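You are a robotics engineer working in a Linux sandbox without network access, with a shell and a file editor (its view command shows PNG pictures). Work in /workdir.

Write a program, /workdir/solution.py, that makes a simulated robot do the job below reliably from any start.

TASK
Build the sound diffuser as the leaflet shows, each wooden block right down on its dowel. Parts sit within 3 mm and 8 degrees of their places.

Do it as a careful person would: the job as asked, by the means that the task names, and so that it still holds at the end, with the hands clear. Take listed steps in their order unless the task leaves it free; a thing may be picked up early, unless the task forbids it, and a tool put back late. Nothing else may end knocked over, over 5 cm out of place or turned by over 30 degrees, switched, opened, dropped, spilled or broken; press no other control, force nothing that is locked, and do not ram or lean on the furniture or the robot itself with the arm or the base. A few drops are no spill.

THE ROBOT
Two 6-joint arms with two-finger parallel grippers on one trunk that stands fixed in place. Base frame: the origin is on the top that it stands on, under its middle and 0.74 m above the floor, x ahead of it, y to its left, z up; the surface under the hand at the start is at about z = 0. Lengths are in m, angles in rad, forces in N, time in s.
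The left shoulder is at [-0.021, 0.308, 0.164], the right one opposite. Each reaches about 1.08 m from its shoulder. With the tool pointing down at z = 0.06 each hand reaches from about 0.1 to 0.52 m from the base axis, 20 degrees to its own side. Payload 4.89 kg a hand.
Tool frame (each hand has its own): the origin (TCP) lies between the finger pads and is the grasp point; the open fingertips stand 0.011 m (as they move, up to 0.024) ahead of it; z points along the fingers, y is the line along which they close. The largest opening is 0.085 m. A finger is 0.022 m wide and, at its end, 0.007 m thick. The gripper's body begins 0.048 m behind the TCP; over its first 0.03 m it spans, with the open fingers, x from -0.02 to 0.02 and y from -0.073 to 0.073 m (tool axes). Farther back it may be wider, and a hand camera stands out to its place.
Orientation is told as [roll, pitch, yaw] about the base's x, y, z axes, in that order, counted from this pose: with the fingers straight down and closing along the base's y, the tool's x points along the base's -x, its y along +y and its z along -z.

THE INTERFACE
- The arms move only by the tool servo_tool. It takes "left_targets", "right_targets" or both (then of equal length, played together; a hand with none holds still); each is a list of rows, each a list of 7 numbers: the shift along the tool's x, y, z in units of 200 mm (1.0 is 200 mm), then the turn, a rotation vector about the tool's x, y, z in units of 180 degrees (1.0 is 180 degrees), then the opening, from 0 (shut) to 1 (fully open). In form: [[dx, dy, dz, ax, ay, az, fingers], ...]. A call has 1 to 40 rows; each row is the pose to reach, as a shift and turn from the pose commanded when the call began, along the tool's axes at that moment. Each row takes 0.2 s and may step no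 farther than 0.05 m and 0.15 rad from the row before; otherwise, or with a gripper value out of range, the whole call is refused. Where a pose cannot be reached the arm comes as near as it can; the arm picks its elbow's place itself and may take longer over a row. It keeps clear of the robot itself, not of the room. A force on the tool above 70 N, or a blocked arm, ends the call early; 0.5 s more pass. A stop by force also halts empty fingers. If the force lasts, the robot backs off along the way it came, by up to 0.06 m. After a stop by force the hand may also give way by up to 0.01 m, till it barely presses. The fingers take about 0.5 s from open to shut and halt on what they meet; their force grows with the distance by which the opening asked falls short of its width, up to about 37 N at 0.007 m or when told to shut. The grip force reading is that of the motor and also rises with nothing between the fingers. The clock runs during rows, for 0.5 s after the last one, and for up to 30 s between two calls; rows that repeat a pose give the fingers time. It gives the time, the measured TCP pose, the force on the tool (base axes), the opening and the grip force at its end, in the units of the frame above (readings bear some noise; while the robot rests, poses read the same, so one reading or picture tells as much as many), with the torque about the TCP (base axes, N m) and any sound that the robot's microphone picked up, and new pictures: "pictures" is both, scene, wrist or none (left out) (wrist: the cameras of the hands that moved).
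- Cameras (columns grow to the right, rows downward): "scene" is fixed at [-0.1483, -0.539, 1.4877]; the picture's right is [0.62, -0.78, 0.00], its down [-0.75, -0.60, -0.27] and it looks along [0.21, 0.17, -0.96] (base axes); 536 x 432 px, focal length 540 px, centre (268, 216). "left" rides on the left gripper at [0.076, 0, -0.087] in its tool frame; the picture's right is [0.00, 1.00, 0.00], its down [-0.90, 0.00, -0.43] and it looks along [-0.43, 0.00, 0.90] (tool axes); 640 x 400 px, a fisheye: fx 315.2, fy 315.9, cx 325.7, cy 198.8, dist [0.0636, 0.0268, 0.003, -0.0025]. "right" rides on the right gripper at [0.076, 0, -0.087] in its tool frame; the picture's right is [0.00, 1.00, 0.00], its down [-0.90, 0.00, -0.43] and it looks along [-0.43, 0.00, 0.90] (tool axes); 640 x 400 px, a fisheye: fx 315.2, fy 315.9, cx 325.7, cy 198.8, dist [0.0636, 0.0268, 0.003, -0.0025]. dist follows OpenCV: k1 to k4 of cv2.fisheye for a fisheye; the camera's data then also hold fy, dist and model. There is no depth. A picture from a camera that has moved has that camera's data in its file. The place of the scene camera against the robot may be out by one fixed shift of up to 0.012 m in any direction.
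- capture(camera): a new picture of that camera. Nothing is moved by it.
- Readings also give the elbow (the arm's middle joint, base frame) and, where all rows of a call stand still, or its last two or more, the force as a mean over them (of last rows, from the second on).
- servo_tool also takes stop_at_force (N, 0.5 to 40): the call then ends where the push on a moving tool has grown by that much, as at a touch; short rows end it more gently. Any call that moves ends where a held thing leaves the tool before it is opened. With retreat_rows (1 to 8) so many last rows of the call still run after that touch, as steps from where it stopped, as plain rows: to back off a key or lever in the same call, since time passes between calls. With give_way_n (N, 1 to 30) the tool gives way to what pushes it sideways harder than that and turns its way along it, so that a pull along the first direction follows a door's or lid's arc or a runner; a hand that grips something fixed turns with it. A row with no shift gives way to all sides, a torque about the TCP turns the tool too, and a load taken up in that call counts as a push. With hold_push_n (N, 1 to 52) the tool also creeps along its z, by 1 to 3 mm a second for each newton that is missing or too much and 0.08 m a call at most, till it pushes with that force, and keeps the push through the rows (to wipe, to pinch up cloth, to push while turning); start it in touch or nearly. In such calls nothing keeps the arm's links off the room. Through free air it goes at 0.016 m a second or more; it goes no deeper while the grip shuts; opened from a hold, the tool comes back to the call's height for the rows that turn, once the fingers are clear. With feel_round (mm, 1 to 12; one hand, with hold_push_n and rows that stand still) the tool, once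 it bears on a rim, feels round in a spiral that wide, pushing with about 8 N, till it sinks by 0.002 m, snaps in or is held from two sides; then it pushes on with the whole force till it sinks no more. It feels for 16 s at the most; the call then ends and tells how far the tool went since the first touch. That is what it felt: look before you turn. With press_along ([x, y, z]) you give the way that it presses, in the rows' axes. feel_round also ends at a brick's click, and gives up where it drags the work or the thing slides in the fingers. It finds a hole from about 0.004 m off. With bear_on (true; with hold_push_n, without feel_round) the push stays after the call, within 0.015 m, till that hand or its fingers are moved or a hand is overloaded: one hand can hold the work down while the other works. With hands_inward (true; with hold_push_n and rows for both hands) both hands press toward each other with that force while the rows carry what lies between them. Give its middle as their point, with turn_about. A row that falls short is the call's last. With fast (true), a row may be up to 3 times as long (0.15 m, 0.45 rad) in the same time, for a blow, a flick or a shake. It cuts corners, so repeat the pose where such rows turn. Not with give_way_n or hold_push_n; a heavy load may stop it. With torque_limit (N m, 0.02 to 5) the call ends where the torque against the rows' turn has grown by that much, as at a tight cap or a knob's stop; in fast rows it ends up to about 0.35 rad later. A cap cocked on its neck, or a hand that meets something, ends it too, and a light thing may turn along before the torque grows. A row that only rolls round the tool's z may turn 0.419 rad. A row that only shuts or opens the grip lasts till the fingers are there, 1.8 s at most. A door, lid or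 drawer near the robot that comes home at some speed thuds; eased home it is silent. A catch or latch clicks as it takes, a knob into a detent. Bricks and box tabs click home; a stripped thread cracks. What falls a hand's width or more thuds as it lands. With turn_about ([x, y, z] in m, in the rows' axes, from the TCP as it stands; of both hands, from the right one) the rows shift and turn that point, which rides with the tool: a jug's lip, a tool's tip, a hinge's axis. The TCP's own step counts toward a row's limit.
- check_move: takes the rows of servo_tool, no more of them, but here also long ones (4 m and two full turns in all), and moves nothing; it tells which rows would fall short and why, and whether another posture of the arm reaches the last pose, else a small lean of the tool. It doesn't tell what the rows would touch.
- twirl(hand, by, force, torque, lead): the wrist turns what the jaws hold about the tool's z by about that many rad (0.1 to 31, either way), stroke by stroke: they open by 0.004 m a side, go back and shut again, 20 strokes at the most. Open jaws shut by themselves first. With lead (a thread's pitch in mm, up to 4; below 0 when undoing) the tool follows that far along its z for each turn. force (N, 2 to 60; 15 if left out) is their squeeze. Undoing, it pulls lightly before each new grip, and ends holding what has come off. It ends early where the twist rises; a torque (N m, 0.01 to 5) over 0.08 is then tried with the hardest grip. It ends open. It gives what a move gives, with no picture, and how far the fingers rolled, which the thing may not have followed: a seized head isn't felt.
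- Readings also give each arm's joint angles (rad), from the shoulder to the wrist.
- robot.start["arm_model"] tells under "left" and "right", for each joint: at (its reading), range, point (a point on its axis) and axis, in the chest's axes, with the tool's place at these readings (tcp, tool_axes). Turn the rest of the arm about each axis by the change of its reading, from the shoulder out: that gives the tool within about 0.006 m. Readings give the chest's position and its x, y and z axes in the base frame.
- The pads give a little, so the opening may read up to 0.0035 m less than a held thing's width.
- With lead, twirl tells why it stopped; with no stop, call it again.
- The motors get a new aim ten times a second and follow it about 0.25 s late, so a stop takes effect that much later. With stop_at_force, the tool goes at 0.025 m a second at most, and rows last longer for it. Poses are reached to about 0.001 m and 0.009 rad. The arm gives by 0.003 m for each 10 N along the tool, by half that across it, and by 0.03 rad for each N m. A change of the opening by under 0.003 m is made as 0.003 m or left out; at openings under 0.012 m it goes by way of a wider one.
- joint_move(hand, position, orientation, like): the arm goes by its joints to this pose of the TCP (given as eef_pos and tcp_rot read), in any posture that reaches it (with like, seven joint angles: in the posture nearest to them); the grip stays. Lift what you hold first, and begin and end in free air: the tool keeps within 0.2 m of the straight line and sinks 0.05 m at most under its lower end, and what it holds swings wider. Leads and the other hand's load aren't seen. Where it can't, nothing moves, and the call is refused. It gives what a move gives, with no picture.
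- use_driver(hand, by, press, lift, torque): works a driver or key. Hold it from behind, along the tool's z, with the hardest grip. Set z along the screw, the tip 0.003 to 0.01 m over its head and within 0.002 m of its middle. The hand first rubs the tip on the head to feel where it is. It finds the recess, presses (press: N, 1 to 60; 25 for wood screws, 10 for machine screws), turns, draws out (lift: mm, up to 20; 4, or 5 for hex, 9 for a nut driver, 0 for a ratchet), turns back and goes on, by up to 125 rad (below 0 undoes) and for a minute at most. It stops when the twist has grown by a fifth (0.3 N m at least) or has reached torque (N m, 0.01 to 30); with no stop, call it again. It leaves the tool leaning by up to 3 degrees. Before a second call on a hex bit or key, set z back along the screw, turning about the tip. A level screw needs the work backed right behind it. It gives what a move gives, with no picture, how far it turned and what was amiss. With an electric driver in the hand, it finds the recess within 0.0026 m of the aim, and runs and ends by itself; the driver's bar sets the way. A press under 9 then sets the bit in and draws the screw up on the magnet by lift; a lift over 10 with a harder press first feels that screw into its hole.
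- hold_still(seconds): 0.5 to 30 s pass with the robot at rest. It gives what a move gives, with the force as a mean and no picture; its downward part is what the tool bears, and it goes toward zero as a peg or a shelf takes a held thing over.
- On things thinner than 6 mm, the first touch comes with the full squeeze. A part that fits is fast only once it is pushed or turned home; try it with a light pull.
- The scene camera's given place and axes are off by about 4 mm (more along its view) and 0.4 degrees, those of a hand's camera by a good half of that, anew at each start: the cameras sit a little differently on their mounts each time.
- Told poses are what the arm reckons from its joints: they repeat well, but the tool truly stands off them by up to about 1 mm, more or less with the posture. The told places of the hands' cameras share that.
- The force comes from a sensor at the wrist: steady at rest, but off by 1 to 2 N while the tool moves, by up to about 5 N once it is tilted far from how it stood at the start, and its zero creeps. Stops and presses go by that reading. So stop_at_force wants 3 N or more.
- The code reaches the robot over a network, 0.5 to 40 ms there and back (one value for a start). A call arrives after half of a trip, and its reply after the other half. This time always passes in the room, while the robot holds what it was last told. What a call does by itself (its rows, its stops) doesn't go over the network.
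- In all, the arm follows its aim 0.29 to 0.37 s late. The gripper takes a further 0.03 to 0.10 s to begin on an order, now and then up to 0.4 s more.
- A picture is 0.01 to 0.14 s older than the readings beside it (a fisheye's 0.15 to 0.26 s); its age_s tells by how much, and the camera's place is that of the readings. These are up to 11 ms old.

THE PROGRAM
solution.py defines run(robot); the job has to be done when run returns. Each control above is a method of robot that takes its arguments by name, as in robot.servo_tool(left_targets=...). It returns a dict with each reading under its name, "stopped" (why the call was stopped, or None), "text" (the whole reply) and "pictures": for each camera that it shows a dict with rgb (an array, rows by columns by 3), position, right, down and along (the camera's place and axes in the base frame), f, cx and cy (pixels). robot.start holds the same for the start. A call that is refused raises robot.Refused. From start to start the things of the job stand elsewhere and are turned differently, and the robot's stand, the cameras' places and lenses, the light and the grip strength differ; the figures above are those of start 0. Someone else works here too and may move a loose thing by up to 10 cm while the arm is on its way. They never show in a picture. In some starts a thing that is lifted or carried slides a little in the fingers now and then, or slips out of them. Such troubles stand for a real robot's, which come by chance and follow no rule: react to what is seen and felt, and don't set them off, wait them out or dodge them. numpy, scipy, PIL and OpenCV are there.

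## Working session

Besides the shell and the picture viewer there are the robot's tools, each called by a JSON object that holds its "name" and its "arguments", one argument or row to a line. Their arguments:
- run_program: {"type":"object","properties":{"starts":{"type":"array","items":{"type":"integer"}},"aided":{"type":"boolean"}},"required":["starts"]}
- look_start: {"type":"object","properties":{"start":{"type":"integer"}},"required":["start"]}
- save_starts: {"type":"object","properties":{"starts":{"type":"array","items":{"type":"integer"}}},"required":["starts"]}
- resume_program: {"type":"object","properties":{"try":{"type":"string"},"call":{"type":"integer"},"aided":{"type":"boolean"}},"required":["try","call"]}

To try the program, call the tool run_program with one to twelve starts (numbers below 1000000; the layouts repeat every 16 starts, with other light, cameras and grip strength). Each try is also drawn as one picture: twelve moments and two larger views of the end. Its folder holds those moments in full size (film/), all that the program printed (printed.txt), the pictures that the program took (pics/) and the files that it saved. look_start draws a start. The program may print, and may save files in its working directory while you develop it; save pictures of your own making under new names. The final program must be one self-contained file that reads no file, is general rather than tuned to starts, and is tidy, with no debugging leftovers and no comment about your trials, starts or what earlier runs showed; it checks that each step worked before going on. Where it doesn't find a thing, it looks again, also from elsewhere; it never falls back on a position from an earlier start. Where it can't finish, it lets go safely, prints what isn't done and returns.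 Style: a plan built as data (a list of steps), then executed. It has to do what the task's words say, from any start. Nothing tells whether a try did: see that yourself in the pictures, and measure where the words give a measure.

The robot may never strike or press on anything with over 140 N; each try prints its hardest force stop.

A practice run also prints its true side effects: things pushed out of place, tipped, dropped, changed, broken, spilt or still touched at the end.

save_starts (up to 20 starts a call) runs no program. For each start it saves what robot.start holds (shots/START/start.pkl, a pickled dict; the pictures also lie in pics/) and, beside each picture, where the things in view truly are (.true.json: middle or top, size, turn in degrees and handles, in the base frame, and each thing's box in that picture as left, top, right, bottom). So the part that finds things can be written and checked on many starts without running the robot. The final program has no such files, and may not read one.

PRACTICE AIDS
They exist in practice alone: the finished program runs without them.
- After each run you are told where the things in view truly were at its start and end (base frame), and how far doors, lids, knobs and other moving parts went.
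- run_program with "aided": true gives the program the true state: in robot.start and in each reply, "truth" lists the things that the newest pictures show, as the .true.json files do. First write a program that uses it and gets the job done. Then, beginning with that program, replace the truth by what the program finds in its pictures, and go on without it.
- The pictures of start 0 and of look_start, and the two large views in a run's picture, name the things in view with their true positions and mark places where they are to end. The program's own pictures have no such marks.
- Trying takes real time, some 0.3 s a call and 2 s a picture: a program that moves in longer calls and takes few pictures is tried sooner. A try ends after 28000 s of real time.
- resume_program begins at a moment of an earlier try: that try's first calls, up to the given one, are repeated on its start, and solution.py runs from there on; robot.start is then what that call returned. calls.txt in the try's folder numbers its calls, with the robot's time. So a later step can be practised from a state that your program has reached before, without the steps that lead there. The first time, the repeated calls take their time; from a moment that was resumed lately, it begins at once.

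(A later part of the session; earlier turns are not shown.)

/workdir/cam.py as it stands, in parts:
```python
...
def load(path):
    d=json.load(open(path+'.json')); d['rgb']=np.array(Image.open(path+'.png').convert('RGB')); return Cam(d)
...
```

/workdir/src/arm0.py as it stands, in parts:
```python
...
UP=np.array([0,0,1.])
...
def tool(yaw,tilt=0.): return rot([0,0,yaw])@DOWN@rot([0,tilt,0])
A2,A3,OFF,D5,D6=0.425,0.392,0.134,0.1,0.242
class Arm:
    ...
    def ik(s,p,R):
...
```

```bash
cd /workdir; D=$(ls -d runs/*|tail -1); echo $D; cut -c1-230 $D/printed.txt | sed 's/ None \[\]//' | head -38; python3 -c "
import pickle,re,collections
o=pickle.load(open('$D/probe.pkl','rb'))
print(collections.Counter(re.sub(r'[0-9.]+ (m|rad|deg)','X',a[-1]) for a in o).most_common(12))
"
```

```text
runs/005_start0
time 40.36769127845764
above t 18.6 p [0.2748, -0.6968, 0.2499] err [-0.2  0.2 -0.1] [ 2.  1. -2.] F [0.2, -0.4, -0.3] None M [0.04, 0.04, 0.0] w 0.0561 0.0
hover t 20.5 p [0.2747, -0.6968, 0.0798] err [-0.3  0.2 -0.2] [ 0.  0. -2.] F [0.2, -0.4, 0.4] None M [0.01, 0.02, 0.02] w 0.0561 0.1
down t 23.3 p [0.2751, -0.6974, 0.0333] err [ 0.1 -0.4  0.3] [ 0.  0. -2.] F [0.4, -0.5, -0.2] None M [0.07, 0.03, 0.0] w 0.0561 0.1
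grip t 25.0 p [0.2751, -0.6975, 0.0334] err [ 0.1 -0.5  0.4] [ 0.  0. -2.] F [0.3, -0.5, -0.3] [0.32, -0.59, -0.14] M [0.06, 0.03, -0.02] w 0.0399 36.0
up t 27.1 p [0.2751, -0.6968, 0.25] err [0.1 0.2 0. ] [ 0.  0. -2.] F [-0.4, -0.7, -0.6] None M [0.08, -0.08, -0.03] w 0.0399 37.6
over t 29.6 p [0.3262, -0.4041, 0.2493] err [ 0.2 -0.1 -0.7] [-0.  0.  0.] F [0.2, -0.9, -0.3] None M [0.1, 0.03, -0.01] w 0.0399 36.9
hover t 31.1 p [0.3266, -0.4037, 0.13] err [0.6 0.3 0. ] [ 0. -2. -0.] F [-0.1, -0.7, -0.4] None M [0.09, 0.0, 0.0] w 0.0399 36.8
hover2 t 33.0 p [0.3265, -0.4036, 0.11] err [0.5 0.4 0. ] [0. 0. 0.] F [-0.2, -1.0, -0.4] None M [0.12, -0.03, 0.0] w 0.0399 36.9
hover2 t 34.9 p [0.3265, -0.4036, 0.0904] err [0.5 0.4 0.4] [0. 0. 0.] F [0.1, -0.3, 0.1] None M [0.01, 0.01, -0.02] w 0.0399 36.7
hover2 t 36.6 p [0.3264, -0.4036, 0.0702] err [0.4 0.4 0.2] [0. 0. 0.] F [0.3, -0.5, -0.5] None M [0.04, 0.03, 0.0] w 0.0399 37.2
push t 38.6 p [0.3263, -0.4041, 0.0513] err [0. 0. 0.] [0. 0. 0.] F [0.6, -0.2, 0.9] None M [0.01, 0.04, 0.0] w 0.0399 36.7 stopped in row 7 (right hand): the force on the tool changed by as much as was asked; the commanded pose n
still t 39.9 p [0.3263, -0.4041, 0.0513] err [0. 0. 0.] [0. 0. 0.] F [0.5, -0.3, 0.6] [0.58, -0.14, 0.7] M [0.02, 0.08, 0.02] w 0.0399 36.8
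open t 41.0 p [0.3263, -0.4041, 0.0512] err [ 0.   0.  -0.1] [0. 0. 0.] F [0.4, -0.2, 0.6] [0.37, -0.11, 0.45] M [0.0, 0.06, 0.01] w 0.0519 0.0
up t 42.7 p [0.3257, -0.4037, 0.2003] err [-0.3  0.3  0.3] [0. 0. 0.] F [0.3, -0.3, -0.5] None M [0.03, 0.06, -0.01] w 0.0519 0.2
above t 45.8 p [0.1875, -0.7397, 0.2501] err [-0.5  0.3  0.1] [3. 2. 2.] F [0.2, -0.8, -0.6] None M [0.09, 0.02, -0.02] w 0.0561 0.2
hover t 47.5 p [0.1881, -0.7395, 0.1046] err [ 0.1  0.5 -0.4] [3. 2. 3.] F [-0.1, -0.8, -0.1] None M [0.07, 0.02, 0.0] w 0.0561 0.0
down t 50.2 p [0.1879, -0.7396, 0.058] err [-0.1  0.4  0. ] [2. 2. 3.] F [0.1, -0.3, -0.4] None M [0.04, -0.01, -0.01] w 0.0561 0.1
grip t 52.0 p [0.188, -0.7397, 0.058] err [0.  0.3 0. ] [2. 2. 3.] F [-0.1, -0.8, -0.9] [0.08, -0.71, -0.71] M [0.09, -0.05, -0.01] w 0.0399 36.5
up t 53.9 p [0.1879, -0.7401, 0.2498] err [-0.1 -0.1 -0.2] [3. 2. 3.] F [-0.3, -0.9, -1.4] None M [0.08, -0.07, -0.01] w 0.0399 36.4
over t 57.2 p [0.3271, -0.3199, 0.25] err [-0.4  0.1 -0. ] [-0.  0.  2.] F [0.2, -1.0, -1.0] None M [0.13, 0.04, 0.0] w 0.0399 37.0
hover t 58.6 p [0.3277, -0.32, 0.1551] err [0.2 0.  0.1] [-2. -0.  2.] F [0.0, 0.1, -0.9] None M [-0.04, 0.0, -0.01] w 0.0399 37.1
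hover2 t 60.4 p [0.328, -0.3202, 0.1348] err [ 0.5 -0.2 -0.2] [-2. -0.  2.] F [0.8, -0.6, -0.3] None M [0.07, 0.08, -0.01] w 0.0399 36.6
hover2 t 62.2 p [0.328, -0.3202, 0.1153] err [ 0.5 -0.2  0.3] [-2. -0.  2.] F [-0.3, -0.6, -0.6] None M [0.06, -0.06, 0.02] w 0.0399 36.9
hover2 t 64.1 p [0.3276, -0.3203, 0.0947] err [ 0.1 -0.3 -0.3] [-2. -0.  2.] F [-0.2, -1.0, -1.1] None M [0.11, -0.03, -0.01] w 0.0399 36.4
push t 65.5 p [0.3271, -0.3202, 0.0879] err [0. 0. 0.] [0. 0. 0.] F [-0.3, -0.8, -1.2] None M [0.06, -0.04, -0.01] w 0.0399 36.9 stopped in row 4 (right hand): the force on the tool changed by as much as was asked; the commanded p
still t 66.8 p [0.3271, -0.3202, 0.0881] err [0.  0.  0.2] [0. 0. 0.] F [-0.3, -0.8, -1.2] [-0.21, -0.73, -1.23] M [0.07, -0.06, -0.01] w 0.0399 36.5
open t 67.9 p [0.3279, -0.3196, 0.0881] err [0.8 0.6 0.2] [0. 0. 0.] F [0.1, -0.6, -0.5] [0.0, -0.7, -0.74] M [0.06, 0.0, -0.01] w 0.0519 0.1
up t 69.4 p [0.3276, -0.3199, 0.2003] err [0.1 0.1 0.3] [-2. -0.  2.] F [-0.3, -0.6, -1.0] None M [0.07, -0.05, -0.03] w 0.0519 0.1
jm t 70.3 p [0.3277, -0.3199, 0.2003] err [0.2 0.1 0.3] [-2. -0.  2.] F [-0.3, -0.5, -0.9] None M [0.05, -0.06, -0.04] w 0.0519 0.0
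above t 73.6 p [0.3644, -0.7502, 0.25] err [-0.6 -0.2  0. ] [-2. -4.  0.] F [0.3, 0.2, -0.3] None M [-0.08, 0.04, -0.01] w 0.0561 0.0
hover t 75.0 p [0.3652, -0.7496, 0.1297] err [ 0.2  0.4 -0.3] [-3. -3.  0.] F [-0.3, -0.4, -0.3] None M [0.03, -0.05, -0.01] w 0.0561 0.1
down t 77.8 p [0.3648, -0.7499, 0.0829] err [-0.2  0.1 -0.1] [-3. -3.  0.] F [0.1, 0.0, 0.0] None M [-0.02, 0.0, 0.0] w 0.0561 0.1
grip t 79.6 p [0.3648, -0.7498, 0.0832] err [-0.2  0.2  0.2] [-2. -4.  0.] F [0.0, 0.4, 0.0] [-0.07, 0.33, 0.24] M [-0.08, 0.01, 0.0] w 0.0399 37.5
up t 81.5 p [0.3647, -0.7494, 0.2498] err [-0.3  0.6 -0.2] [-2. -4.  0.] F [0.8, -0.3, -1.3] None M [0.02, 0.11, -0.03] w 0.0399 36.9
over t 84.5 p [0.3257, -0.3621, 0.2499] err [-0.3 -0.1 -0.1] [ 0. -4.  3.] F [0.5, -0.8, -1.3] None M [0.1, 0.05, 0.01] w 0.0399 36.6
hover t 85.8 p [0.326, -0.3617, 0.1801] err [0.  0.3 0.1] [ 0. -4.  3.] F [0.1, -1.2, -1.4] None M [0.14, 0.03, 0.0] w 0.0399 36.9
hover2 t 87.5 p [0.3258, -0.3616, 0.1601] err [-0.2  0.4  0.1] [ 0. -4.  3.] F [-0.2, -0.7, -1.0] None M [0.06, -0.04, 0.01] w 0.0399 36.6
[("right hand would fall short: row 4 (row 4: the arm would meet the robot's body; short by X and X; no clear posture reaches the last pose from here)", 253), ('every row is in reach', 11), ('right hand would fall short: row 4 (row 4: the arm would meet the other arm; short by X and X; no clear posture reaches the last pose from here)', 9), ("right hand would fall short: row 4 (row 4: the arm would meet the robot's body; short by X and X; another posture of the arm reaches the last pose)", 3), ("right hand would fall short: row 4 (row 4: the arm would meet the robot's body; short by X and X; no clear posture reaches the last pose from here; it does with the tool turned by [-0.384, 0.349, 0.0] rad about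 the base axes)", 2), ("right hand would fall short: row 4 (row 4: the arm would meet the robot's body; short by X and X; no clear posture reaches the last pose from here; it does with the tool turned by [-0.454, 0.262, 0.0] rad about the base axes)", 2), ('right hand would fall short: row 4 (row 4: the arm would meet the other arm; short by X and X; no clear posture reaches the last pose from here; it does with the tool turned by [0.262, 0.454, 0.0] rad about the base axes)', 2), ("right hand would fall short: row 4 (row 4: the arm would meet the robot's body; short by X and X; no clear posture reaches the last pose from here; it does with the tool turned by [-0.244, 0.07, 0.07] rad about the base axes)", 1), ("right hand would fall short: row 4 (row 4: the arm would meet the robot's body; short by X and X; no clear posture reaches the last pose from here; it does with the tool turned by [-0.279, 0.436, 0.0] rad about the base axes)", 1), ('right hand would fall short: row 4 (row 4: joint 6 at its end (1 is at the shoulder); short by X and X; no clear posture reaches the last pose from here; it does with the tool turned by [0.14, 0.175, 0.14] rad about the base axes)', 1), ("right hand would fall short: row 4 (row 4: the arm would meet the robot's body; short by X and X; no clear posture reaches the last pose from here; it does with the tool turned by [0.192, -0.122, 0.105] rad about the base axes)", 1), ("right hand would fall short: row 4 (row 4: the arm would meet the robot's body; short by X and X; no clear posture reaches the last pose from here; it does with the tool turned by [-0.454, 0.262, 0.017] rad about the base axes)", 1)]
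```

```bash
cd /workdir
cat > m3.py <<'E'
import pickle,re,numpy as np
o=pickle.load(open('runs/005_start0/probe.pkl','rb'))
rows=[]
for a,b,yaw,tilt,t in o:
    m=re.search(r'row (\d): (.*?); short by ([0-9.]+) m',t)
    if not m: continue
    rows.append((a[2],round(tilt,2),round(yaw,2),round(b[0]+float(m[3]),3),round(a[1],3),m[1],m[2][-12:]))
R=[r for r in rows if r[4]==-0.42 and r[1]==0]
for z in sorted(set(r[0] for r in R)):
    print(z,' '.join(f'{r[2]:.1f}:{r[3]-0.06:.3f}'+('' if r[5]=='4' else '*') for r in sorted(R) if r[0]==z))
for r in sorted(rows):
    if r[4]!=-0.42 and r[1]==0 and r[0] in(0.03,0.075,0.18,0.35): print(*r)
E
python3 m3.py
```

```text
0.03 -2.8:0.249 -2.8:0.249 -2.5:0.249 -2.5:0.249 -1.5:0.249 -0.2:0.249 0.1:0.249 0.5:0.249 0.6:0.249 0.7:0.249 0.8:0.249 1.0:0.249 1.1:0.249 1.1:0.249 1.2:0.249 1.2:0.249 1.4:0.249 1.6:0.249 1.9:0.249 2.3:0.249
0.05 -2.5:0.229 -2.3:0.229 -2.1:0.229 -1.9:0.229 -1.9:0.229 -1.7:0.229 -1.6:0.229 -0.6:0.229 -0.1:0.229 0.1:0.229 0.3:0.229 0.6:0.229 2.0:0.229 2.2:0.229
0.075 -2.6:0.207 -2.6:0.207 -2.5:0.207 -2.5:0.209 -2.1:0.209 -2.0:0.207 -1.9:0.206 -1.5:0.197 -1.4:0.203 -1.3:0.209 -1.0:0.224 -0.9:0.227 -0.4:0.226 0.0:0.196 0.1:0.196 0.3:0.201 0.5:0.206 0.5:0.207 0.8:0.207 0.9:0.207 1.0:0.209 1.1:0.207 1.7:0.196 2.3:0.197
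0.1 -2.9:0.201 -2.8:0.201 -1.9:0.203 -1.8:0.201 -1.8:0.200 -1.6:0.200 -1.4:0.203 -1.2:0.211 -0.9:0.219 -0.8:0.220 -0.7:0.220 -0.3:0.216 -0.1:0.201 0.4:0.203 0.7:0.207 1.2:0.206 1.2:0.206 1.4:0.201 1.4:0.200 1.9:0.200 1.9:0.200 2.0:0.200 2.1:0.200
0.125 -2.9:0.203 -2.8:0.203 -2.8:0.203 -2.4:0.203 -2.0:0.203 -1.9:0.203 -1.5:0.203 -1.2:0.203 -0.9:0.210 -0.7:0.210 -0.4:0.209 -0.1:0.203 0.3:0.203 0.6:0.203 0.6:0.204 0.6:0.204 0.9:0.203 1.1:0.204 1.3:0.203 1.6:0.203 1.7:0.203 1.9:0.203
0.18 -2.7:0.204 -2.3:0.204 -2.0:0.204 -1.7:0.204 -1.5:0.204 -0.9:0.204 -0.6:0.204 -0.3:0.204 -0.2:0.204 -0.2:0.204 0.0:0.204 0.1:0.204 0.2:0.204 0.3:0.204 0.6:0.204 0.9:0.204 1.2:0.204 1.9:0.204 2.1:0.204 2.1:0.204
0.25 -2.7:0.201 -2.7:0.201 -2.6:0.201 -2.1:0.201 -1.9:0.201 -1.9:0.201 -1.7:0.201 -1.5:0.201 -1.4:0.201 -1.4:0.201 -0.7:0.201 -0.5:0.201 -0.5:0.201 -0.1:0.201 -0.0:0.201 0.5:0.201 0.6:0.201 0.8:0.201 1.6:0.201 2.2:0.201 2.3:0.201
0.35 -2.8:0.179 -1.8:0.179 -1.2:0.179 -1.0:0.179 -0.8:0.179 -0.7:0.179 -0.5:0.179 -0.5:0.179 -0.3:0.179 -0.1:0.179 0.0:0.179 0.3:0.179 0.8:0.179 2.0:0.179 2.2:0.178
0.03 0.0 -1.44 0.042 0.107 4 robot's body
0.03 0.0 -1.43 0.09 0.041 4 robot's body
0.03 0.0 0.34 0.088 -0.002 4 robot's body
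0.03 0.0 0.61 0.096 0.037 4 robot's body
0.03 0.0 1.91 0.052 -0.051 4 robot's body
0.03 0.0 2.36 0.089 0.026 4 robot's body
0.03 0.0 2.64 0.081 0.038 4 robot's body
0.03 0.0 2.87 0.009 -0.096 4 robot's body
0.075 0.0 -0.15 0.049 0.04 4 robot's body
0.18 0.0 -1.28 0.0 -0.033 4 robot's body
0.18 0.0 -1.02 0.005 -0.026 4 robot's body
0.18 0.0 -0.85 0.045 -0.076 4 robot's body
0.18 0.0 0.07 0.1 0.084 4 he other arm
0.18 0.0 0.93 0.032 -0.054 4 robot's body
0.35 0.0 -0.79 -0.01 -0.027 4 robot's body
0.35 0.0 -0.71 -0.004 0.019 4 robot's body
0.35 0.0 -0.58 0.146 0.057 4 he other arm
0.35 0.0 -0.33 0.188 0.135 4 he other arm
0.35 0.0 0.11 0.16 0.11 4 he other arm
0.35 0.0 1.5 0.144 0.135 4 he other arm
0.35 0.0 1.64 0.111 0.077 4 he other arm
0.35 0.0 2.26 -0.024 -0.011 4 robot's body
```

```bash
cd /workdir; cat > m4.py <<'E'
import pickle,re,numpy as np
exec(open('src/arm0.py').read())
class Fake: start=pickle.load(open('shots/0/start.pkl','rb'))
R=Arm(Fake,'right');L=Arm(Fake,'left')
def caps(s,q):
    u=np.array([np.cos(q[0]),np.sin(q[0]),0]);n=np.cross(UP,u)
    a=q[1]+q[2]-q[3];e=np.cos(a)*u-np.sin(a)*UP
    z=np.cross(n,e)*np.sin(q[4])+n*np.cos(q[4]);x=-e*np.cos(q[5])+np.cross(e,z)*np.sin(q[5]);y=np.cross(z,x)
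    E=A2*(np.cos(q[1])*UP+np.sin(q[1])*u);V=E+A3*(np.cos(q[1]+q[2])*UP+np.sin(q[1]+q[2])*u);W=V+OFF*n+D5*e;T=W+D6*z
    C=dict(base=(-0.12*UP,0.02*UP,0.06),shoulder=(0.038*n,0.158*n,0.06),upper=(0.138*n,0.138*n+E,0.05),elbow=(E+0.027*n,E+0.147*n,0.055),
     fore=(E+0.007*n,V+0.007*n,0.038),w1=(V-0.013*n,V+0.127*n,0.04),w2=(W-0.11*e,W+0.01*e,0.04),w3=(W-0.02*z,T-0.09*z,0.04),
     cam=(T-0.1*z+0.03*x,T-0.095*z+0.08*x,0.02),kn=(T-0.05*z-0.05*y,T-0.05*z+0.05*y,0.02),fi=(T+0.01*z-0.03*y,T+0.01*z+0.03*y,0.011))
    return {k:(s.M@a+s.base,s.M@b+s.base,r) for k,(a,b,r) in C.items()}
def dist(A,B):
    t=np.linspace(0,1,60)[:,None]
    P=A[0]+(A[1]-A[0])*t;d=B[1]-B[0];s=np.clip((P-B[0])@d/(d@d),0,1)
    return np.linalg.norm(P-B[0]-s[:,None]*d,axis=1).min()-A[2]-B[2]
trunk=dict(pole=(np.array([0,0,0.11]),np.array([-0.17,0,0.8]),0.02),plate=(np.array([-0.07,0,0.11]),np.array([0.06,0,0.11]),0.025),clamp=(np.array([0,0,0.]),np.array([0,0,0.06]),0.05))
left={'L'+k:v for k,v in caps(L,L.ik(np.array([0.35,0.5,0.4]),tool(0))).items()}
o=pickle.load(open('runs/005_start0/probe.pkl','rb'))
res={}
for a,b,yaw,tilt,t in o:
    m=re.search(r'row (\d): (.*?); short by ([0-9.]+) m',t)
    if not m or m[1]!='4' or 'meet' not in m[2]: continue
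    p=b+[float(m[3]),0,0];q=R.ik(p,tool(yaw,tilt))
    if q is None: continue
    C=caps(R,q);D={}
    for k in ['w1','w2','w3','cam','kn','fi','fore']:
        for j in ['base','shoulder','upper']+(['fore'] if k in('cam','kn','fi') else []):
            if (k,j) in [('fore','upper')]:continue
            D[k,j]=dist(C[k],C[j])
    for k in C:
        for j,v in {**trunk,**left}.items(): D[k,j]=dist(C[k],v)
    k=min(D,key=D.get);res.setdefault(k,[]).append((D[k],q[2]))
for k,v in res.items(): v=np.array(v);print(k,len(v),np.percentile(v[:,0],[0,10,50,90,100]).round(3),'q3',np.percentile(v[:,1],[0,50,100]).round(3))
E
python3 m4.py
```

```text
('elbow', 'pole') 138 [-0.002  0.     0.015  0.031  0.037] q3 [2.032 2.49  2.759]
('w1', 'base') 49 [0.037 0.038 0.039 0.041 0.041] q3 [2.766 2.771 2.776]
('kn', 'shoulder') 21 [0.013 0.014 0.025 0.03  0.035] q3 [2.503 2.652 2.768]
('cam', 'shoulder') 28 [0.007 0.012 0.02  0.027 0.038] q3 [2.566 2.692 2.771]
('w2', 'upper') 4 [0.036 0.038 0.042 0.043 0.043] q3 [2.774 2.775 2.788]
('fi', 'shoulder') 3 [0.025 0.026 0.029 0.032 0.033] q3 [2.393 2.4   2.505]
('fi', 'base') 2 [0.024 0.024 0.025 0.026 0.026] q3 [2.289 2.333 2.378]
('w3', 'Lupper') 6 [0.02  0.031 0.05  0.053 0.053] q3 [1.535 1.716 1.762]
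('fi', 'pole') 1 [0.001 0.001 0.001 0.001 0.001] q3 [2.03 2.03 2.03]
('kn', 'plate') 6 [-0.034 -0.032 -0.027 -0.008 -0.008] q3 [2.196 2.37  2.459]
('kn', 'clamp') 5 [-0.015 -0.014 -0.013 -0.008 -0.006] q3 [2.145 2.236 2.695]
('w3', 'plate') 6 [-0.035 -0.03  -0.024 -0.017 -0.013] q3 [2.246 2.306 2.481]
('w2', 'Lupper') 2 [0.013 0.016 0.031 0.045 0.049] q3 [1.816 1.874 1.931]
('cam', 'pole') 11 [-0.015 -0.014 -0.008 -0.005 -0.004] q3 [1.797 2.2   2.333]
('w2', 'pole') 10 [-0.005 -0.004 -0.003 -0.002  0.   ] q3 [1.953 1.985 2.191]
('w3', 'pole') 3 [-0.006 -0.005 -0.003  0.01   0.013] q3 [1.718 1.763 2.061]
('w2', 'Lelbow') 1 [0.042 0.042 0.042 0.042 0.042] q3 [1.875 1.875 1.875]
('kn', 'Lupper') 2 [0.028 0.028 0.031 0.033 0.033] q3 [1.43  1.568 1.706]
('fi', 'plate') 5 [-0.031 -0.028 -0.016 -0.012 -0.01 ] q3 [2.195 2.273 2.333]
('cam', 'plate') 1 [-0.029 -0.029 -0.029 -0.029 -0.029] q3 [2.245 2.245 2.245]
('cam', 'Lupper') 5 [0.007 0.013 0.045 0.048 0.049] q3 [1.405 1.624 1.748]
('w2', 'shoulder') 1 [0.043 0.043 0.043 0.043 0.043] q3 [2.776 2.776 2.776]
('w3', 'Lelbow') 1 [0.048 0.048 0.048 0.048 0.048] q3 [1.587 1.587 1.587]
('kn', 'pole') 3 [-0.008 -0.007 -0.001  0.025  0.031] q3 [1.712 1.893 2.25 ]
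('fi', 'clamp') 1 [-0.006 -0.006 -0.006 -0.006 -0.006] q3 [1.992 1.992 1.992]
```

```bash
cd /workdir; cat >> m4.py <<'E'
from scipy.optimize import least_squares
S=[]
for a,b,yaw,tilt,t in o:
    m=re.search(r'row (\d): (.*?); short by ([0-9.]+) m',t)
    if not m or m[1]!='4' or 'body' not in m[2]: continue
    p=b+[float(m[3]),0,0];q=R.ik(p,tool(yaw,tilt))
    if q is None: continue
    C=caps(R,q);D={}
    for k in ['w1','w2','w3','cam','kn','fi','fore']:
        for j in ['base','shoulder','upper']:
            if (k,j) in [('fore','upper')]:continue
            D[k,j]=dist(C[k],C[j])
    if min(D.values())>0.045: S.append(C)
print(len(S))
for C in S[::4]:
    D={k:dist(C[k],trunk['pole']) for k in C};k=min(D,key=D.get)
    print(k,round(D[k],3),C[k][0].round(3),C[k][1].round(3))
E
python3 m4.py | tail -42
```

```text
('w2', 'Lelbow') 1 [0.042 0.042 0.042 0.042 0.042] q3 [1.875 1.875 1.875]
('kn', 'Lupper') 2 [0.028 0.028 0.031 0.033 0.033] q3 [1.43  1.568 1.706]
('fi', 'plate') 5 [-0.031 -0.028 -0.016 -0.012 -0.01 ] q3 [2.195 2.273 2.333]
('cam', 'plate') 1 [-0.029 -0.029 -0.029 -0.029 -0.029] q3 [2.245 2.245 2.245]
('cam', 'Lupper') 5 [0.007 0.013 0.045 0.048 0.049] q3 [1.405 1.624 1.748]
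('w2', 'shoulder') 1 [0.043 0.043 0.043 0.043 0.043] q3 [2.776 2.776 2.776]
('w3', 'Lelbow') 1 [0.048 0.048 0.048 0.048 0.048] q3 [1.587 1.587 1.587]
('kn', 'pole') 3 [-0.008 -0.007 -0.001  0.025  0.031] q3 [1.712 1.893 2.25 ]
('fi', 'clamp') 1 [-0.006 -0.006 -0.006 -0.006 -0.006] q3 [1.992 1.992 1.992]
126
elbow 0.013 [-0.173 -0.176  0.424] [-0.093 -0.086  0.424]
elbow 0.013 [-0.17  -0.176  0.427] [-0.09  -0.087  0.427]
elbow 0.0 [-0.142 -0.151  0.425] [-0.053 -0.071  0.425]
elbow 0.015 [-0.177 -0.178  0.422] [-0.098 -0.087  0.422]
elbow 0.015 [-0.178 -0.178  0.422] [-0.099 -0.087  0.422]
elbow 0.015 [-0.177 -0.178  0.422] [-0.098 -0.087  0.422]
elbow 0.003 [-0.119 -0.129  0.418] [-0.022 -0.058  0.418]
elbow 0.015 [-0.177 -0.178  0.422] [-0.098 -0.087  0.422]
elbow 0.013 [-0.173 -0.176  0.424] [-0.093 -0.086  0.424]
elbow 0.015 [-0.174 -0.179  0.425] [-0.095 -0.088  0.425]
elbow 0.0 [-0.142 -0.151  0.425] [-0.053 -0.071  0.425]
elbow 0.0 [-0.142 -0.151  0.425] [-0.053 -0.071  0.425]
elbow 0.003 [-0.079 -0.093  0.398] [ 0.027 -0.037  0.398]
elbow 0.015 [-0.177 -0.178  0.422] [-0.098 -0.087  0.422]
elbow 0.014 [-0.173 -0.178  0.426] [-0.093 -0.088  0.426]
elbow 0.013 [-0.17  -0.176  0.427] [-0.09  -0.087  0.427]
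elbow 0.013 [-0.173 -0.176  0.424] [-0.093 -0.086  0.424]
elbow 0.025 [-0.141 -0.181  0.454] [-0.056 -0.096  0.454]
elbow 0.013 [-0.173 -0.176  0.424] [-0.093 -0.086  0.424]
fi 0.021 [ 0.032 -0.091  0.091] [ 0.037 -0.031  0.091]
kn 0.012 [ 0.087 -0.075  0.099] [0.048 0.017 0.099]
kn 0.021 [ 0.023 -0.048  0.08 ] [-0.005 -0.144  0.08 ]
kn 0.021 [0.04  0.034 0.08 ] [0.14  0.048 0.08 ]
kn 0.009 [ 0.083 -0.072  0.15 ] [0.037 0.017 0.15 ]
cam 0.001 [ 0.022 -0.033  0.2  ] [-0.027 -0.043  0.195]
kn 0.022 [ 0.123 -0.021  0.1  ] [0.045 0.041 0.1  ]
kn 0.019 [0.143 0.044 0.08 ] [0.045 0.025 0.08 ]
w2 0.0 [0.011 0.017 0.308] [0.034 0.135 0.306]
cam -0.01 [-0.009 -0.005  0.28 ] [-0.023  0.043  0.275]
cam -0.007 [ 0.06  -0.012  0.13 ] [ 0.013 -0.029  0.125]
cam -0.013 [ 0.013 -0.016  0.197] [0.    0.032 0.188]
w2 -0.003 [ 0.004 -0.001  0.329] [0.027 0.116 0.337]
```

```bash
cd /workdir
cat > src/10_geo.py <<'E'
"""Build the sound diffuser: twenty wooden blocks, each on its dowel, as the leaflet shows.

The hands' cameras find the board, read the leaflet's view from above and find the blocks.
The plan is a list of steps, wood by wood in the leaflet's order; each step is seen to have
worked before the next begins. Poses are 4 x 4 matrices in the base frame.
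"""
from collections import namedtuple
from dataclasses import dataclass
from itertools import product

import cv2
import numpy as np
from scipy import ndimage
from scipy.optimize import least_squares, linear_sum_assignment
from scipy.spatial.transform import Rotation

# ------------------------------------------------------------------ the kit

SIDE = 0.040
HEIGHT = {"maple": 0.030, "cherry": 0.055, "padauk": 0.080, "walnut": 0.105}  # in the leaflet's order

# The board's frame: under the middle of the dowels, with the tab toward -y.
PITCH = 0.042
CELLS = list(product(range(5), range(4)))  # (column, row); row 0 lies at the tab
FLOOR = 0.018
DOWEL_TOP = 0.032
DOWEL_RADIUS = 0.005
RIM = np.array([0.1135, 0.0925, 0.024])  # half length, half width, top
TAB = np.array([0.075, 0.1085, 0.018])  # half length, outer edge, top


class Trouble(Exception):
    """Something did not go as planned."""


# ------------------------------------------------------------------ geometry

UP = np.array([0.0, 0.0, 1.0])
FINGERS_DOWN = np.diag([-1.0, 1.0, -1.0, 1.0])
Box = namedtuple("Box", "pose half")


def pose(shift=(0, 0, 0), turn=(0, 0, 0)):
    result = np.eye(4)
    result[:3, :3] = Rotation.from_rotvec(turn).as_matrix()
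    result[:3, 3] = shift
    return result


def on_table(x, y, yaw, z=0.0):
    return pose((x, y, z), (0, 0, yaw))


def raised(frame, by):
    return pose((0, 0, by)) @ frame


def tool_pose(position, yaw, tilt=0.0):
    """Fingers down, then leant by tilt toward the camera's side."""
    return pose(position, (0, 0, yaw)) @ FINGERS_DOWN @ pose(turn=(0, tilt, 0))


def into(frame, points):
    """Points of the base frame, in that frame."""
    return (points - frame[:3, 3]) @ frame[:3, :3]


def out_of(frame, points):
    """Points of that frame, in the base frame."""
    return points @ frame[:3, :3].T + frame[:3, 3]


def difference(start, end):
    """The shift and the turn from one pose to another, in the first one's axes."""
    step = np.linalg.inv(start) @ end
    return step[:3, 3], Rotation.from_matrix(step[:3, :3]).as_rotvec()


def yaw_of(frame):
    return np.arctan2(frame[1, 0], frame[0, 0])


def length(vectors):
    return np.linalg.norm(vectors, axis=-1)


def unit(vectors):
    return vectors / np.maximum(length(vectors), 1e-9)[..., None]


def apart(a, b):
    """The level distance between two poses."""
    return length(a[:2, 3] - b[:2, 3])


def box(frame, low, high):
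    low, high = np.array(low), np.array(high)
    return Box(frame @ pose((low + high) / 2), abs(high - low) / 2)


def moved(frame, boxes):
    return [Box(frame @ b.pose, b.half) for b in boxes]


def stacked(boxes):
    return np.array([b.pose for b in boxes]), np.array([b.half for b in boxes])


def box_gaps(poses, halves, others):
    """The gap (up to 0.05 m) from each box to the nearest of the others, by separating axes."""
    gaps = np.full(len(poses), 0.05)
    other_poses, other_halves = stacked(others)
    near = point_gaps(poses[:, :3, 3], others) < length(halves)[:, None] + 0.05
    i, j = np.nonzero(near)
    a, b = poses[i, :3, :3].transpose(0, 2, 1), other_poses[j, :3, :3].transpose(0, 2, 1)
    axes = np.concatenate([a, b, unit(np.cross(a[:, :, None], b[:, None]).reshape(-1, 9, 3))], axis=1)
    span = abs(np.einsum("nak,nk->na", axes, poses[i, :3, 3] - other_poses[j, :3, 3]))
    for sides, half in ((a, halves[i]), (b, other_halves[j])):
        span -= np.einsum("nas,ns->na", abs(axes @ sides.transpose(0, 2, 1)), half)
    np.minimum.at(gaps, i, np.where(length(axes) > 0.5, span, -1).max(axis=1))
    return gaps


def point_gaps(points, boxes):
    """The distance from each point to each box."""
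    poses, halves = stacked(boxes)
    local = (points - poses[:, None, :3, 3]) @ poses[:, :3, :3]
    return length(np.maximum(abs(local) - halves[:, None], 0)).T


def rod_gaps(points, rods):
    """The distance from each point to the nearest rod, given as (start, end, radius)."""
    gaps = []
    for start, end, radius in rods:
        axis, offset = (end - start)[..., None, :], points - start[..., None, :]
        along = np.clip((offset * axis).sum(-1) / (axis * axis).sum(-1), 0, 1)
        gaps.append(length(offset - along[..., None] * axis) - radius)
    return np.min(gaps, axis=0)


def hidden(eye, points, boxes):
    """Tell for each point whether a box stands between it and the eye."""
    poses, halves = stacked(boxes)
    start = (eye - poses[:, None, :3, 3]) @ poses[:, :3, :3]
    way = (points.reshape(-1, 3) - eye) @ poses[:, :3, :3] + 1e-12
    a, b = (-halves[:, None] - start) / way, (halves[:, None] - start) / way
    enter, leave = np.minimum(a, b).max(-1), np.maximum(a, b).min(-1)
    return ((enter < leave) & (enter > 0) & (enter < 1)).any(0).reshape(points.shape[:-1])


E
cat > src/20_arm.py <<'E'
# ------------------------------------------------------------------ the arms

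UPPER_ARM, FOREARM, ARM_OFFSET, WRIST, HAND = 0.425, 0.392, 0.134, 0.100, 0.242
FULL_OPENING = 0.085
TRUNK = [(np.array([0.0, 0, 0.11]), np.array([-0.17, 0, 0.8]), 0.04),
         (np.array([-0.07, 0, 0.11]), np.array([0.06, 0, 0.11]), 0.03),
         (np.array([0.0, 0, 0.0]), np.array([0.0, 0, 0.06]), 0.05)]


def fingertip(opening):
    """How far ahead of the TCP the fingertips stand; they swing forward as they close."""
    return np.sqrt(0.0575 ** 2 - (opening / 2 - 0.0057) ** 2) - 0.033


def hand_boxes(opening):
    """The gripper and its camera, in the tool's frame."""
    tool, inner, tip = np.eye(4), opening / 2, fingertip(opening)
    boxes = [box(tool, (-0.04, -0.04, -0.14), (0.04, 0.04, -0.06)),
             box(tool, (0.04, -0.022, -0.125), (0.103, 0.022, -0.078)),
             box(tool, (-0.065, -0.02, -0.13), (-0.04, 0.02, -0.08))]
    for s in (-1, 1):
        boxes += [box(tool, (-0.011, s * inner, tip - 0.038), (0.011, s * (inner + 0.008), tip)),
                  box(tool, (-0.014, s * inner, tip - 0.04), (0.014, s * (inner + 0.018), tip - 0.024)),
                  box(tool, (-0.02, s * (inner - 0.004), tip - 0.062), (0.02, s * (inner + 0.031), tip - 0.04)),
                  box(tool, (-0.02, 0, -0.1), (0.02, s * 0.071, -0.048))]
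    return boxes


class Arm:
    """One arm: its kinematics, its latest readings and the pose that it was last told to take.

    Joint angles are the six that move. The left arm is the mirror image of the right one.
    """

    def __init__(self, robot, side):
        self.robot, self.side = robot, side
        model = robot.start["arm_model"][side]
        self.base = np.add(model["point"][0], robot.start["chest position"])
        self.ranges = np.delete(model["range"], 2, axis=0)
        self.mirror = np.array([1.0, -1.0 if side == "left" else 1.0, 1.0])
        self.mount = np.eye(4)  # the camera's true pose against the told one
        self.calibrated = False
        self.note(robot.start)
        self.aim, self.opening = self.tcp, FULL_OPENING

    def note(self, reply):
        self.reply = reply
        turn = Rotation.from_euler("xyz", reply[self.side + "_tcp_rot"]).as_rotvec()
        self.tcp = pose(reply[self.side + "_eef_pos"], turn) @ FINGERS_DOWN
        self.width = reply[self.side + "_grip_width"]
        self.force = np.array(reply.get(self.side + "_mean force", reply[self.side + "_contact_force"]))

    # kinematics, for many poses at once

    def joints_for(self, tcps):
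        """The joint angles for each tool pose; not a number where there are none."""
        tcps = np.asarray(tcps)
        x, z = tcps[..., :3, 0] * self.mirror, tcps[..., :3, 2] * self.mirror
        wrist = (tcps[..., :3, 3] - self.base) * self.mirror - HAND * z
        with np.errstate(invalid="ignore"):
            pan = np.arctan2(wrist[..., 1], wrist[..., 0]) - np.arcsin(ARM_OFFSET / length(wrist[..., :2]))
            ahead = np.stack([np.cos(pan), np.sin(pan), 0 * pan], axis=-1)
            aside = np.cross(UP, ahead)
            link = unit(np.cross(z, aside))
            r, h = ((wrist - WRIST * link) * ahead).sum(-1), (wrist - WRIST * link)[..., 2]
            elbow = np.arccos((r * r + h * h - UPPER_ARM ** 2 - FOREARM ** 2) / (2 * UPPER_ARM * FOREARM))
            lift = np.arctan2(r, h) - np.arctan2(FOREARM * np.sin(elbow), UPPER_ARM + FOREARM * np.cos(elbow))
            bend = lift + elbow - np.arctan2(-link[..., 2], (link * ahead).sum(-1))
            roll = np.arctan2((x * np.cross(link, z)).sum(-1), -(x * link).sum(-1))
            return np.stack([pan, lift, elbow, bend, np.arccos((z * aside).sum(-1)), roll], axis=-1)

    def posture(self, joints):
        """The tool poses and the links (as rods, from the base out) at these joint angles."""
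        pan, lift, elbow, bend, swivel, roll = np.moveaxis(joints, -1, 0)[..., None]
        ahead = np.concatenate([np.cos(pan), np.sin(pan), 0 * pan], axis=-1)
        aside = np.cross(UP, ahead)
        link = np.cos(lift + elbow - bend) * ahead - np.sin(lift + elbow - bend) * UP
        z = np.cross(aside, link) * np.sin(swivel) + aside * np.cos(swivel)
        x = np.cross(link, z) * np.sin(roll) - link * np.cos(roll)
        knee = UPPER_ARM * (np.cos(lift) * UP + np.sin(lift) * ahead)
        cuff = knee + FOREARM * (np.cos(lift + elbow) * UP + np.sin(lift + elbow) * ahead)
        wrist = cuff + ARM_OFFSET * aside + WRIST * link
        rods = [(0 * aside - 0.12 * UP, 0 * aside + 0.02 * UP, 0.06),
                (0.04 * aside, 0.158 * aside, 0.06),
                (0.138 * aside, 0.138 * aside + knee, 0.05),
                (knee + 0.027 * aside, knee + 0.147 * aside, 0.055),
                (knee + 0.007 * aside, cuff + 0.007 * aside, 0.038),
                (cuff - 0.013 * aside, cuff + 0.127 * aside, 0.04),
                (wrist - 0.11 * link, wrist + 0.01 * link, 0.04),
                (wrist - 0.02 * z, wrist + 0.15 * z, 0.04)]
        x, z = x * self.mirror, z * self.mirror
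        tcps = np.zeros(joints.shape[:-1] + (4, 4))
        tcps[..., :3, :] = np.stack([x, np.cross(z, x), z, wrist * self.mirror + self.base + HAND * z], axis=-1)
        tcps[..., 3, 3] = 1
        return tcps, [(a * self.mirror + self.base, b * self.mirror + self.base, r) for a, b, r in rods]

    def links(self):
        return self.posture(self.joints_for(self.aim))[1]

    def body_gaps(self, joints, other_links):
        """For each posture, the room left before the arm meets the robot or a joint's end."""
        tcps, rods = self.posture(joints)
        hand = [((0, -0.05, -0.05), (0, 0.05, -0.05), 0.02), ((0.03, 0, -0.1), (0.08, 0, -0.095), 0.022),
                ((0, -0.03, 0.01), (0, 0.03, 0.01), 0.011)]
        hand = [((tcps @ (*a, 1))[:, :3], (tcps @ (*b, 1))[:, :3], r) for a, b, r in hand]
        gaps = [np.minimum(joints - self.ranges[:, 0], self.ranges[:, 1] - joints).min(-1) - 0.05,
                joints[:, 2] - 0.3,
                length(rods[-1][0][:, :2] - self.base[:2]) - ARM_OFFSET - 0.02]
        for index, (start, end, radius) in enumerate(rods[2:] + hand):
            points = np.linspace(start, end, 9, axis=1)
            gaps.append(rod_gaps(points, TRUNK).min(-1) - radius)
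            if other_links:
                gaps.append(rod_gaps(points, other_links).min(-1) - radius - 0.055)
            if index >= 3:
                gaps.append(rod_gaps(points, rods[:3]).min(-1) - radius - 0.043)
        return np.nan_to_num(np.min(gaps, axis=0), nan=-1.0)

    def room_gaps(self, joints, carried, obstacles):
        """For each posture, the gap between the obstacles and the links or the boxes on the tool."""
        tcps, rods = self.posture(joints)
        poses, halves = stacked(carried)
        gaps = box_gaps((tcps[:, None] @ poses).reshape(-1, 4, 4), np.tile(halves, (len(tcps), 1)), obstacles)
        gaps = gaps.reshape(len(tcps), -1).min(-1)
        for start, end, radius in rods[1:]:
            points = np.linspace(start, end, 7, axis=1).reshape(-1, 3)
            gaps = np.minimum(gaps, point_gaps(points, obstacles).reshape(len(tcps), -1).min(-1) - radius)
        return gaps

    # motion

    def rows(self, tcps, opening):
        steps = [difference(self.aim, tcp) for tcp in tcps]
        return [[*(shift / 0.2), *(turn / np.pi), opening / FULL_OPENING] for shift, turn in steps]

    def reaches(self, tcps):
        """Ask the robot whether the tool can go through these poses."""
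        reply = self.robot.check_move(**{self.side + "_targets": self.rows(tcps, self.opening)})
        return "fall short" not in reply["text"]

    def follow(self, tcps, opening=None, **options):
        """Go through the poses, one a row. Return why the robot stopped early, if it did."""
        self.opening = self.opening if opening is None else opening
        while tcps:
            rows, count = self.rows(tcps[:40], self.opening), 40
            count = next((n for n, row in enumerate(rows) if length(row[3:6]) > 0.8), count)
            path, tcps = [self.aim] + tcps[:count], tcps[count:]
            self.note(self.robot.servo_tool(**{self.side + "_targets": rows[:count]}, **options))
            if self.reply["stopped"]:
                way = [between for a, b in zip(path, path[1:]) for between in straight(a, b, 0.0003, 0.003)]
                self.aim = min(way, key=lambda tcp: length(np.concatenate(difference(tcp, self.tcp)) * [5, 5, 5, 1, 1, 1]))
                return self.reply["stopped"]
            self.aim = path[-1]
        return None

    def go(self, tcp, step=0.04, opening=None, **options):
        return self.follow(straight(self.aim, tcp, step, 0.13), opening, **options)

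    def grip(self, opening):
        self.follow([self.aim], opening)


def straight(start, end, step, turn_step):
    shift, turn = difference(start, end)
    count = int(max(length(shift) / step, length(turn) / turn_step)) + 1
    return [start @ pose(shift * k / count, turn * k / count) for k in range(1, count + 1)]


def swing(arm, start, end):
    """The postures, one a row, of an eased straight move of the joints."""
    for count in range(1, 120):
        t = np.linspace(0, 1, count + 1)
        joints = start + (end - start) * (t - 0.4 * np.sin(2 * np.pi * t) / (2 * np.pi))[:, None]
        tcps = arm.posture(joints)[0]
        turns = Rotation.from_matrix(tcps[:-1, :3, :3].transpose(0, 2, 1) @ tcps[1:, :3, :3]).magnitude()
        if length(np.diff(tcps[:, :3, 3], axis=0)).max() < 0.048 and turns.max() < 0.145:
            break
    return joints[1:]


E
cat > src/e3.py <<'E'
import pickle
def run(robot):
    arms={s:Arm(robot,s) for s in('left','right')}
    other=lambda a:arms['left' if a.side=='right' else 'right']
    b=[t for t in robot.start['truth'] if t['name']=='dowel board'][0]
    bx,by=b['centre'][:2]
    log=[]
    def travel(a,T):
        q0,q1=a.joints_for(a.aim),a.joints_for(T)
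        for via in [None,1]:
            if via: 
                m=(q0+q1)/2;m[1:5]=[0,1.5,1.5,1.57];Q=np.concatenate([swing(a,q0,m),swing(a,m,q1)])
            else: Q=swing(a,q0,q1)
            if a.body_gaps(Q,other(a).links()).min()>0: break
        else: print('no path');return False
        st=a.follow(list(a.posture(Q)[0]))
        if st or length(a.tcp[:3,3]-T[:3,3])>0.003: print('BAD',st,a.tcp[:3,3],T[:3,3])
        return True
    def park(a):
        travel(a,a.posture(np.array([-2.2,0,1.4,1.4,np.pi/2,-1.0]))[0])
    def look(a,tag,pt,z,yaws,tilt=0):
        for yaw in yaws:
            T=tool_pose((pt[0],pt[1],z),yaw,tilt)
            cam=out_of(T,np.array([0.076,0,-0.087]));d=T[:3,:3]@np.array([-0.21,0,0.98]);hit=cam-d*cam[2]/d[2]
            T[:2,3]+=np.array(pt)-hit[:2]
            q=a.joints_for(T)
            if T[0,3]>0.42 and z<0.3: continue
            if np.isfinite(q).all() and a.body_gaps(q[None],other(a).links())[0]>0 and travel(a,T):
                r=robot.capture(camera=a.side);log.append(dict(tag=tag,side=a.side,tcp=a.tcp,width=a.width,pic=r['pictures'][a.side],truth=r['truth']));return True
        print('cannot look',tag,pt);return False
    L,R=arms['left'],arms['right']
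    for a in (L,R): a.go(raised(a.aim,0.42-a.aim[2,3]))
    park(L)
    look(R,'first',(0.28,-0.25),0.45,[0])
    look(R,'cal',(bx,by),0.2,[0,-0.4,0.4,0.8])
    look(R,'cal',(bx,by),0.2,[1.5,1.2,1.8],0.3) 
    look(R,'cal',(bx,by),0.2,[-1.5,-1.2,-1.8],-0.3)
    look(R,'cal',(bx,by),0.3,[3.14,2.6,-2.6],0.5)
    look(R,'leaf',(bx+0.14,by-0.08),0.36,[0])
    todo=[]
    for dy in(-0.45,-0.2,0.2,0.45):
        for x in (0.16,0.4):
            if by+dy>0.05: todo.append((x,by+dy));continue
            look(R,'blocks',(x,by+dy),0.34,[0,0.7,-0.7,1.5,-1.5])
    if todo:
        park(R)
        for pt in todo: look(L,'blocks',pt,0.34,[0,0.7,-0.7,1.5,-1.5])
        look(L,'cal',(bx,by),0.2,[0,-0.4,0.4,0.8])
        look(L,'cal',(bx,by),0.2,[1.5,1.2,1.8],0.3) 
        look(L,'cal',(bx,by),0.2,[-1.5,-1.2,-1.8],-0.3)
        look(L,'cal',(bx,by),0.3,[3.14,2.6,-2.6],0.5)
    pickle.dump(log,open('log.pkl','wb'))
E
cat > build.sh <<'E'
#!/bin/bash
cd /workdir; cat src/[0-9]*.py "$@" > solution.py; python3 -c "compile(open('solution.py').read(),'s','exec')"
E
chmod +x build.sh; ./build.sh src/e3.py
python3 - <<'E'
import pickle
exec(open('solution.py').read())
class F: start=pickle.load(open('shots/0/start.pkl','rb'))
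for s in('left','right'):
    a=Arm(F,s);q=a.joints_for(a.aim);print(q,F.start[s+'_joint angles']);print(abs(a.posture(q)[0]-a.aim).max(), a.body_gaps(q[None],[]))
    T=tool_pose((0.3,0.1,0.2),0.7,0.5);print(abs(a.posture(a.joints_for(T))[0]-T).max())
    print(a.posture(np.array([-2.2,0,1.4,1.4,np.pi/2,-1.0]))[0][:3,3], a.room_gaps(q[None],hand_boxes(0.05),[box(np.eye(4),(0,-1,0),(1,1,0.22))]))
print(fingertip(0.085),fingertip(0.04),fingertip(0))
E
```

```text
[0.62723155 0.52641958 1.11525218 1.64167175 1.57079633 0.62723155] [0.627, 0.525, 0.0, 1.115, 1.642, 1.571, 0.627]
1.6653345369377348e-16 [0.18354886]
3.3306690738754696e-16
[-0.11784739  0.89202795  0.41372712] [-0.06]
[-1.5450343   0.02926362  1.64046451  1.66972813  1.57079633 -1.5450343 ] [-1.545, 0.03, 0.0, 1.641, 1.67, 1.571, -1.545]
1.1102230246251565e-16 [0.24807434]
1.1102230246251565e-16
[-0.11784739 -0.89202795  0.41372712] [-0.06]
0.011181557238286656 0.022693446652187005 0.0242167807552994
```

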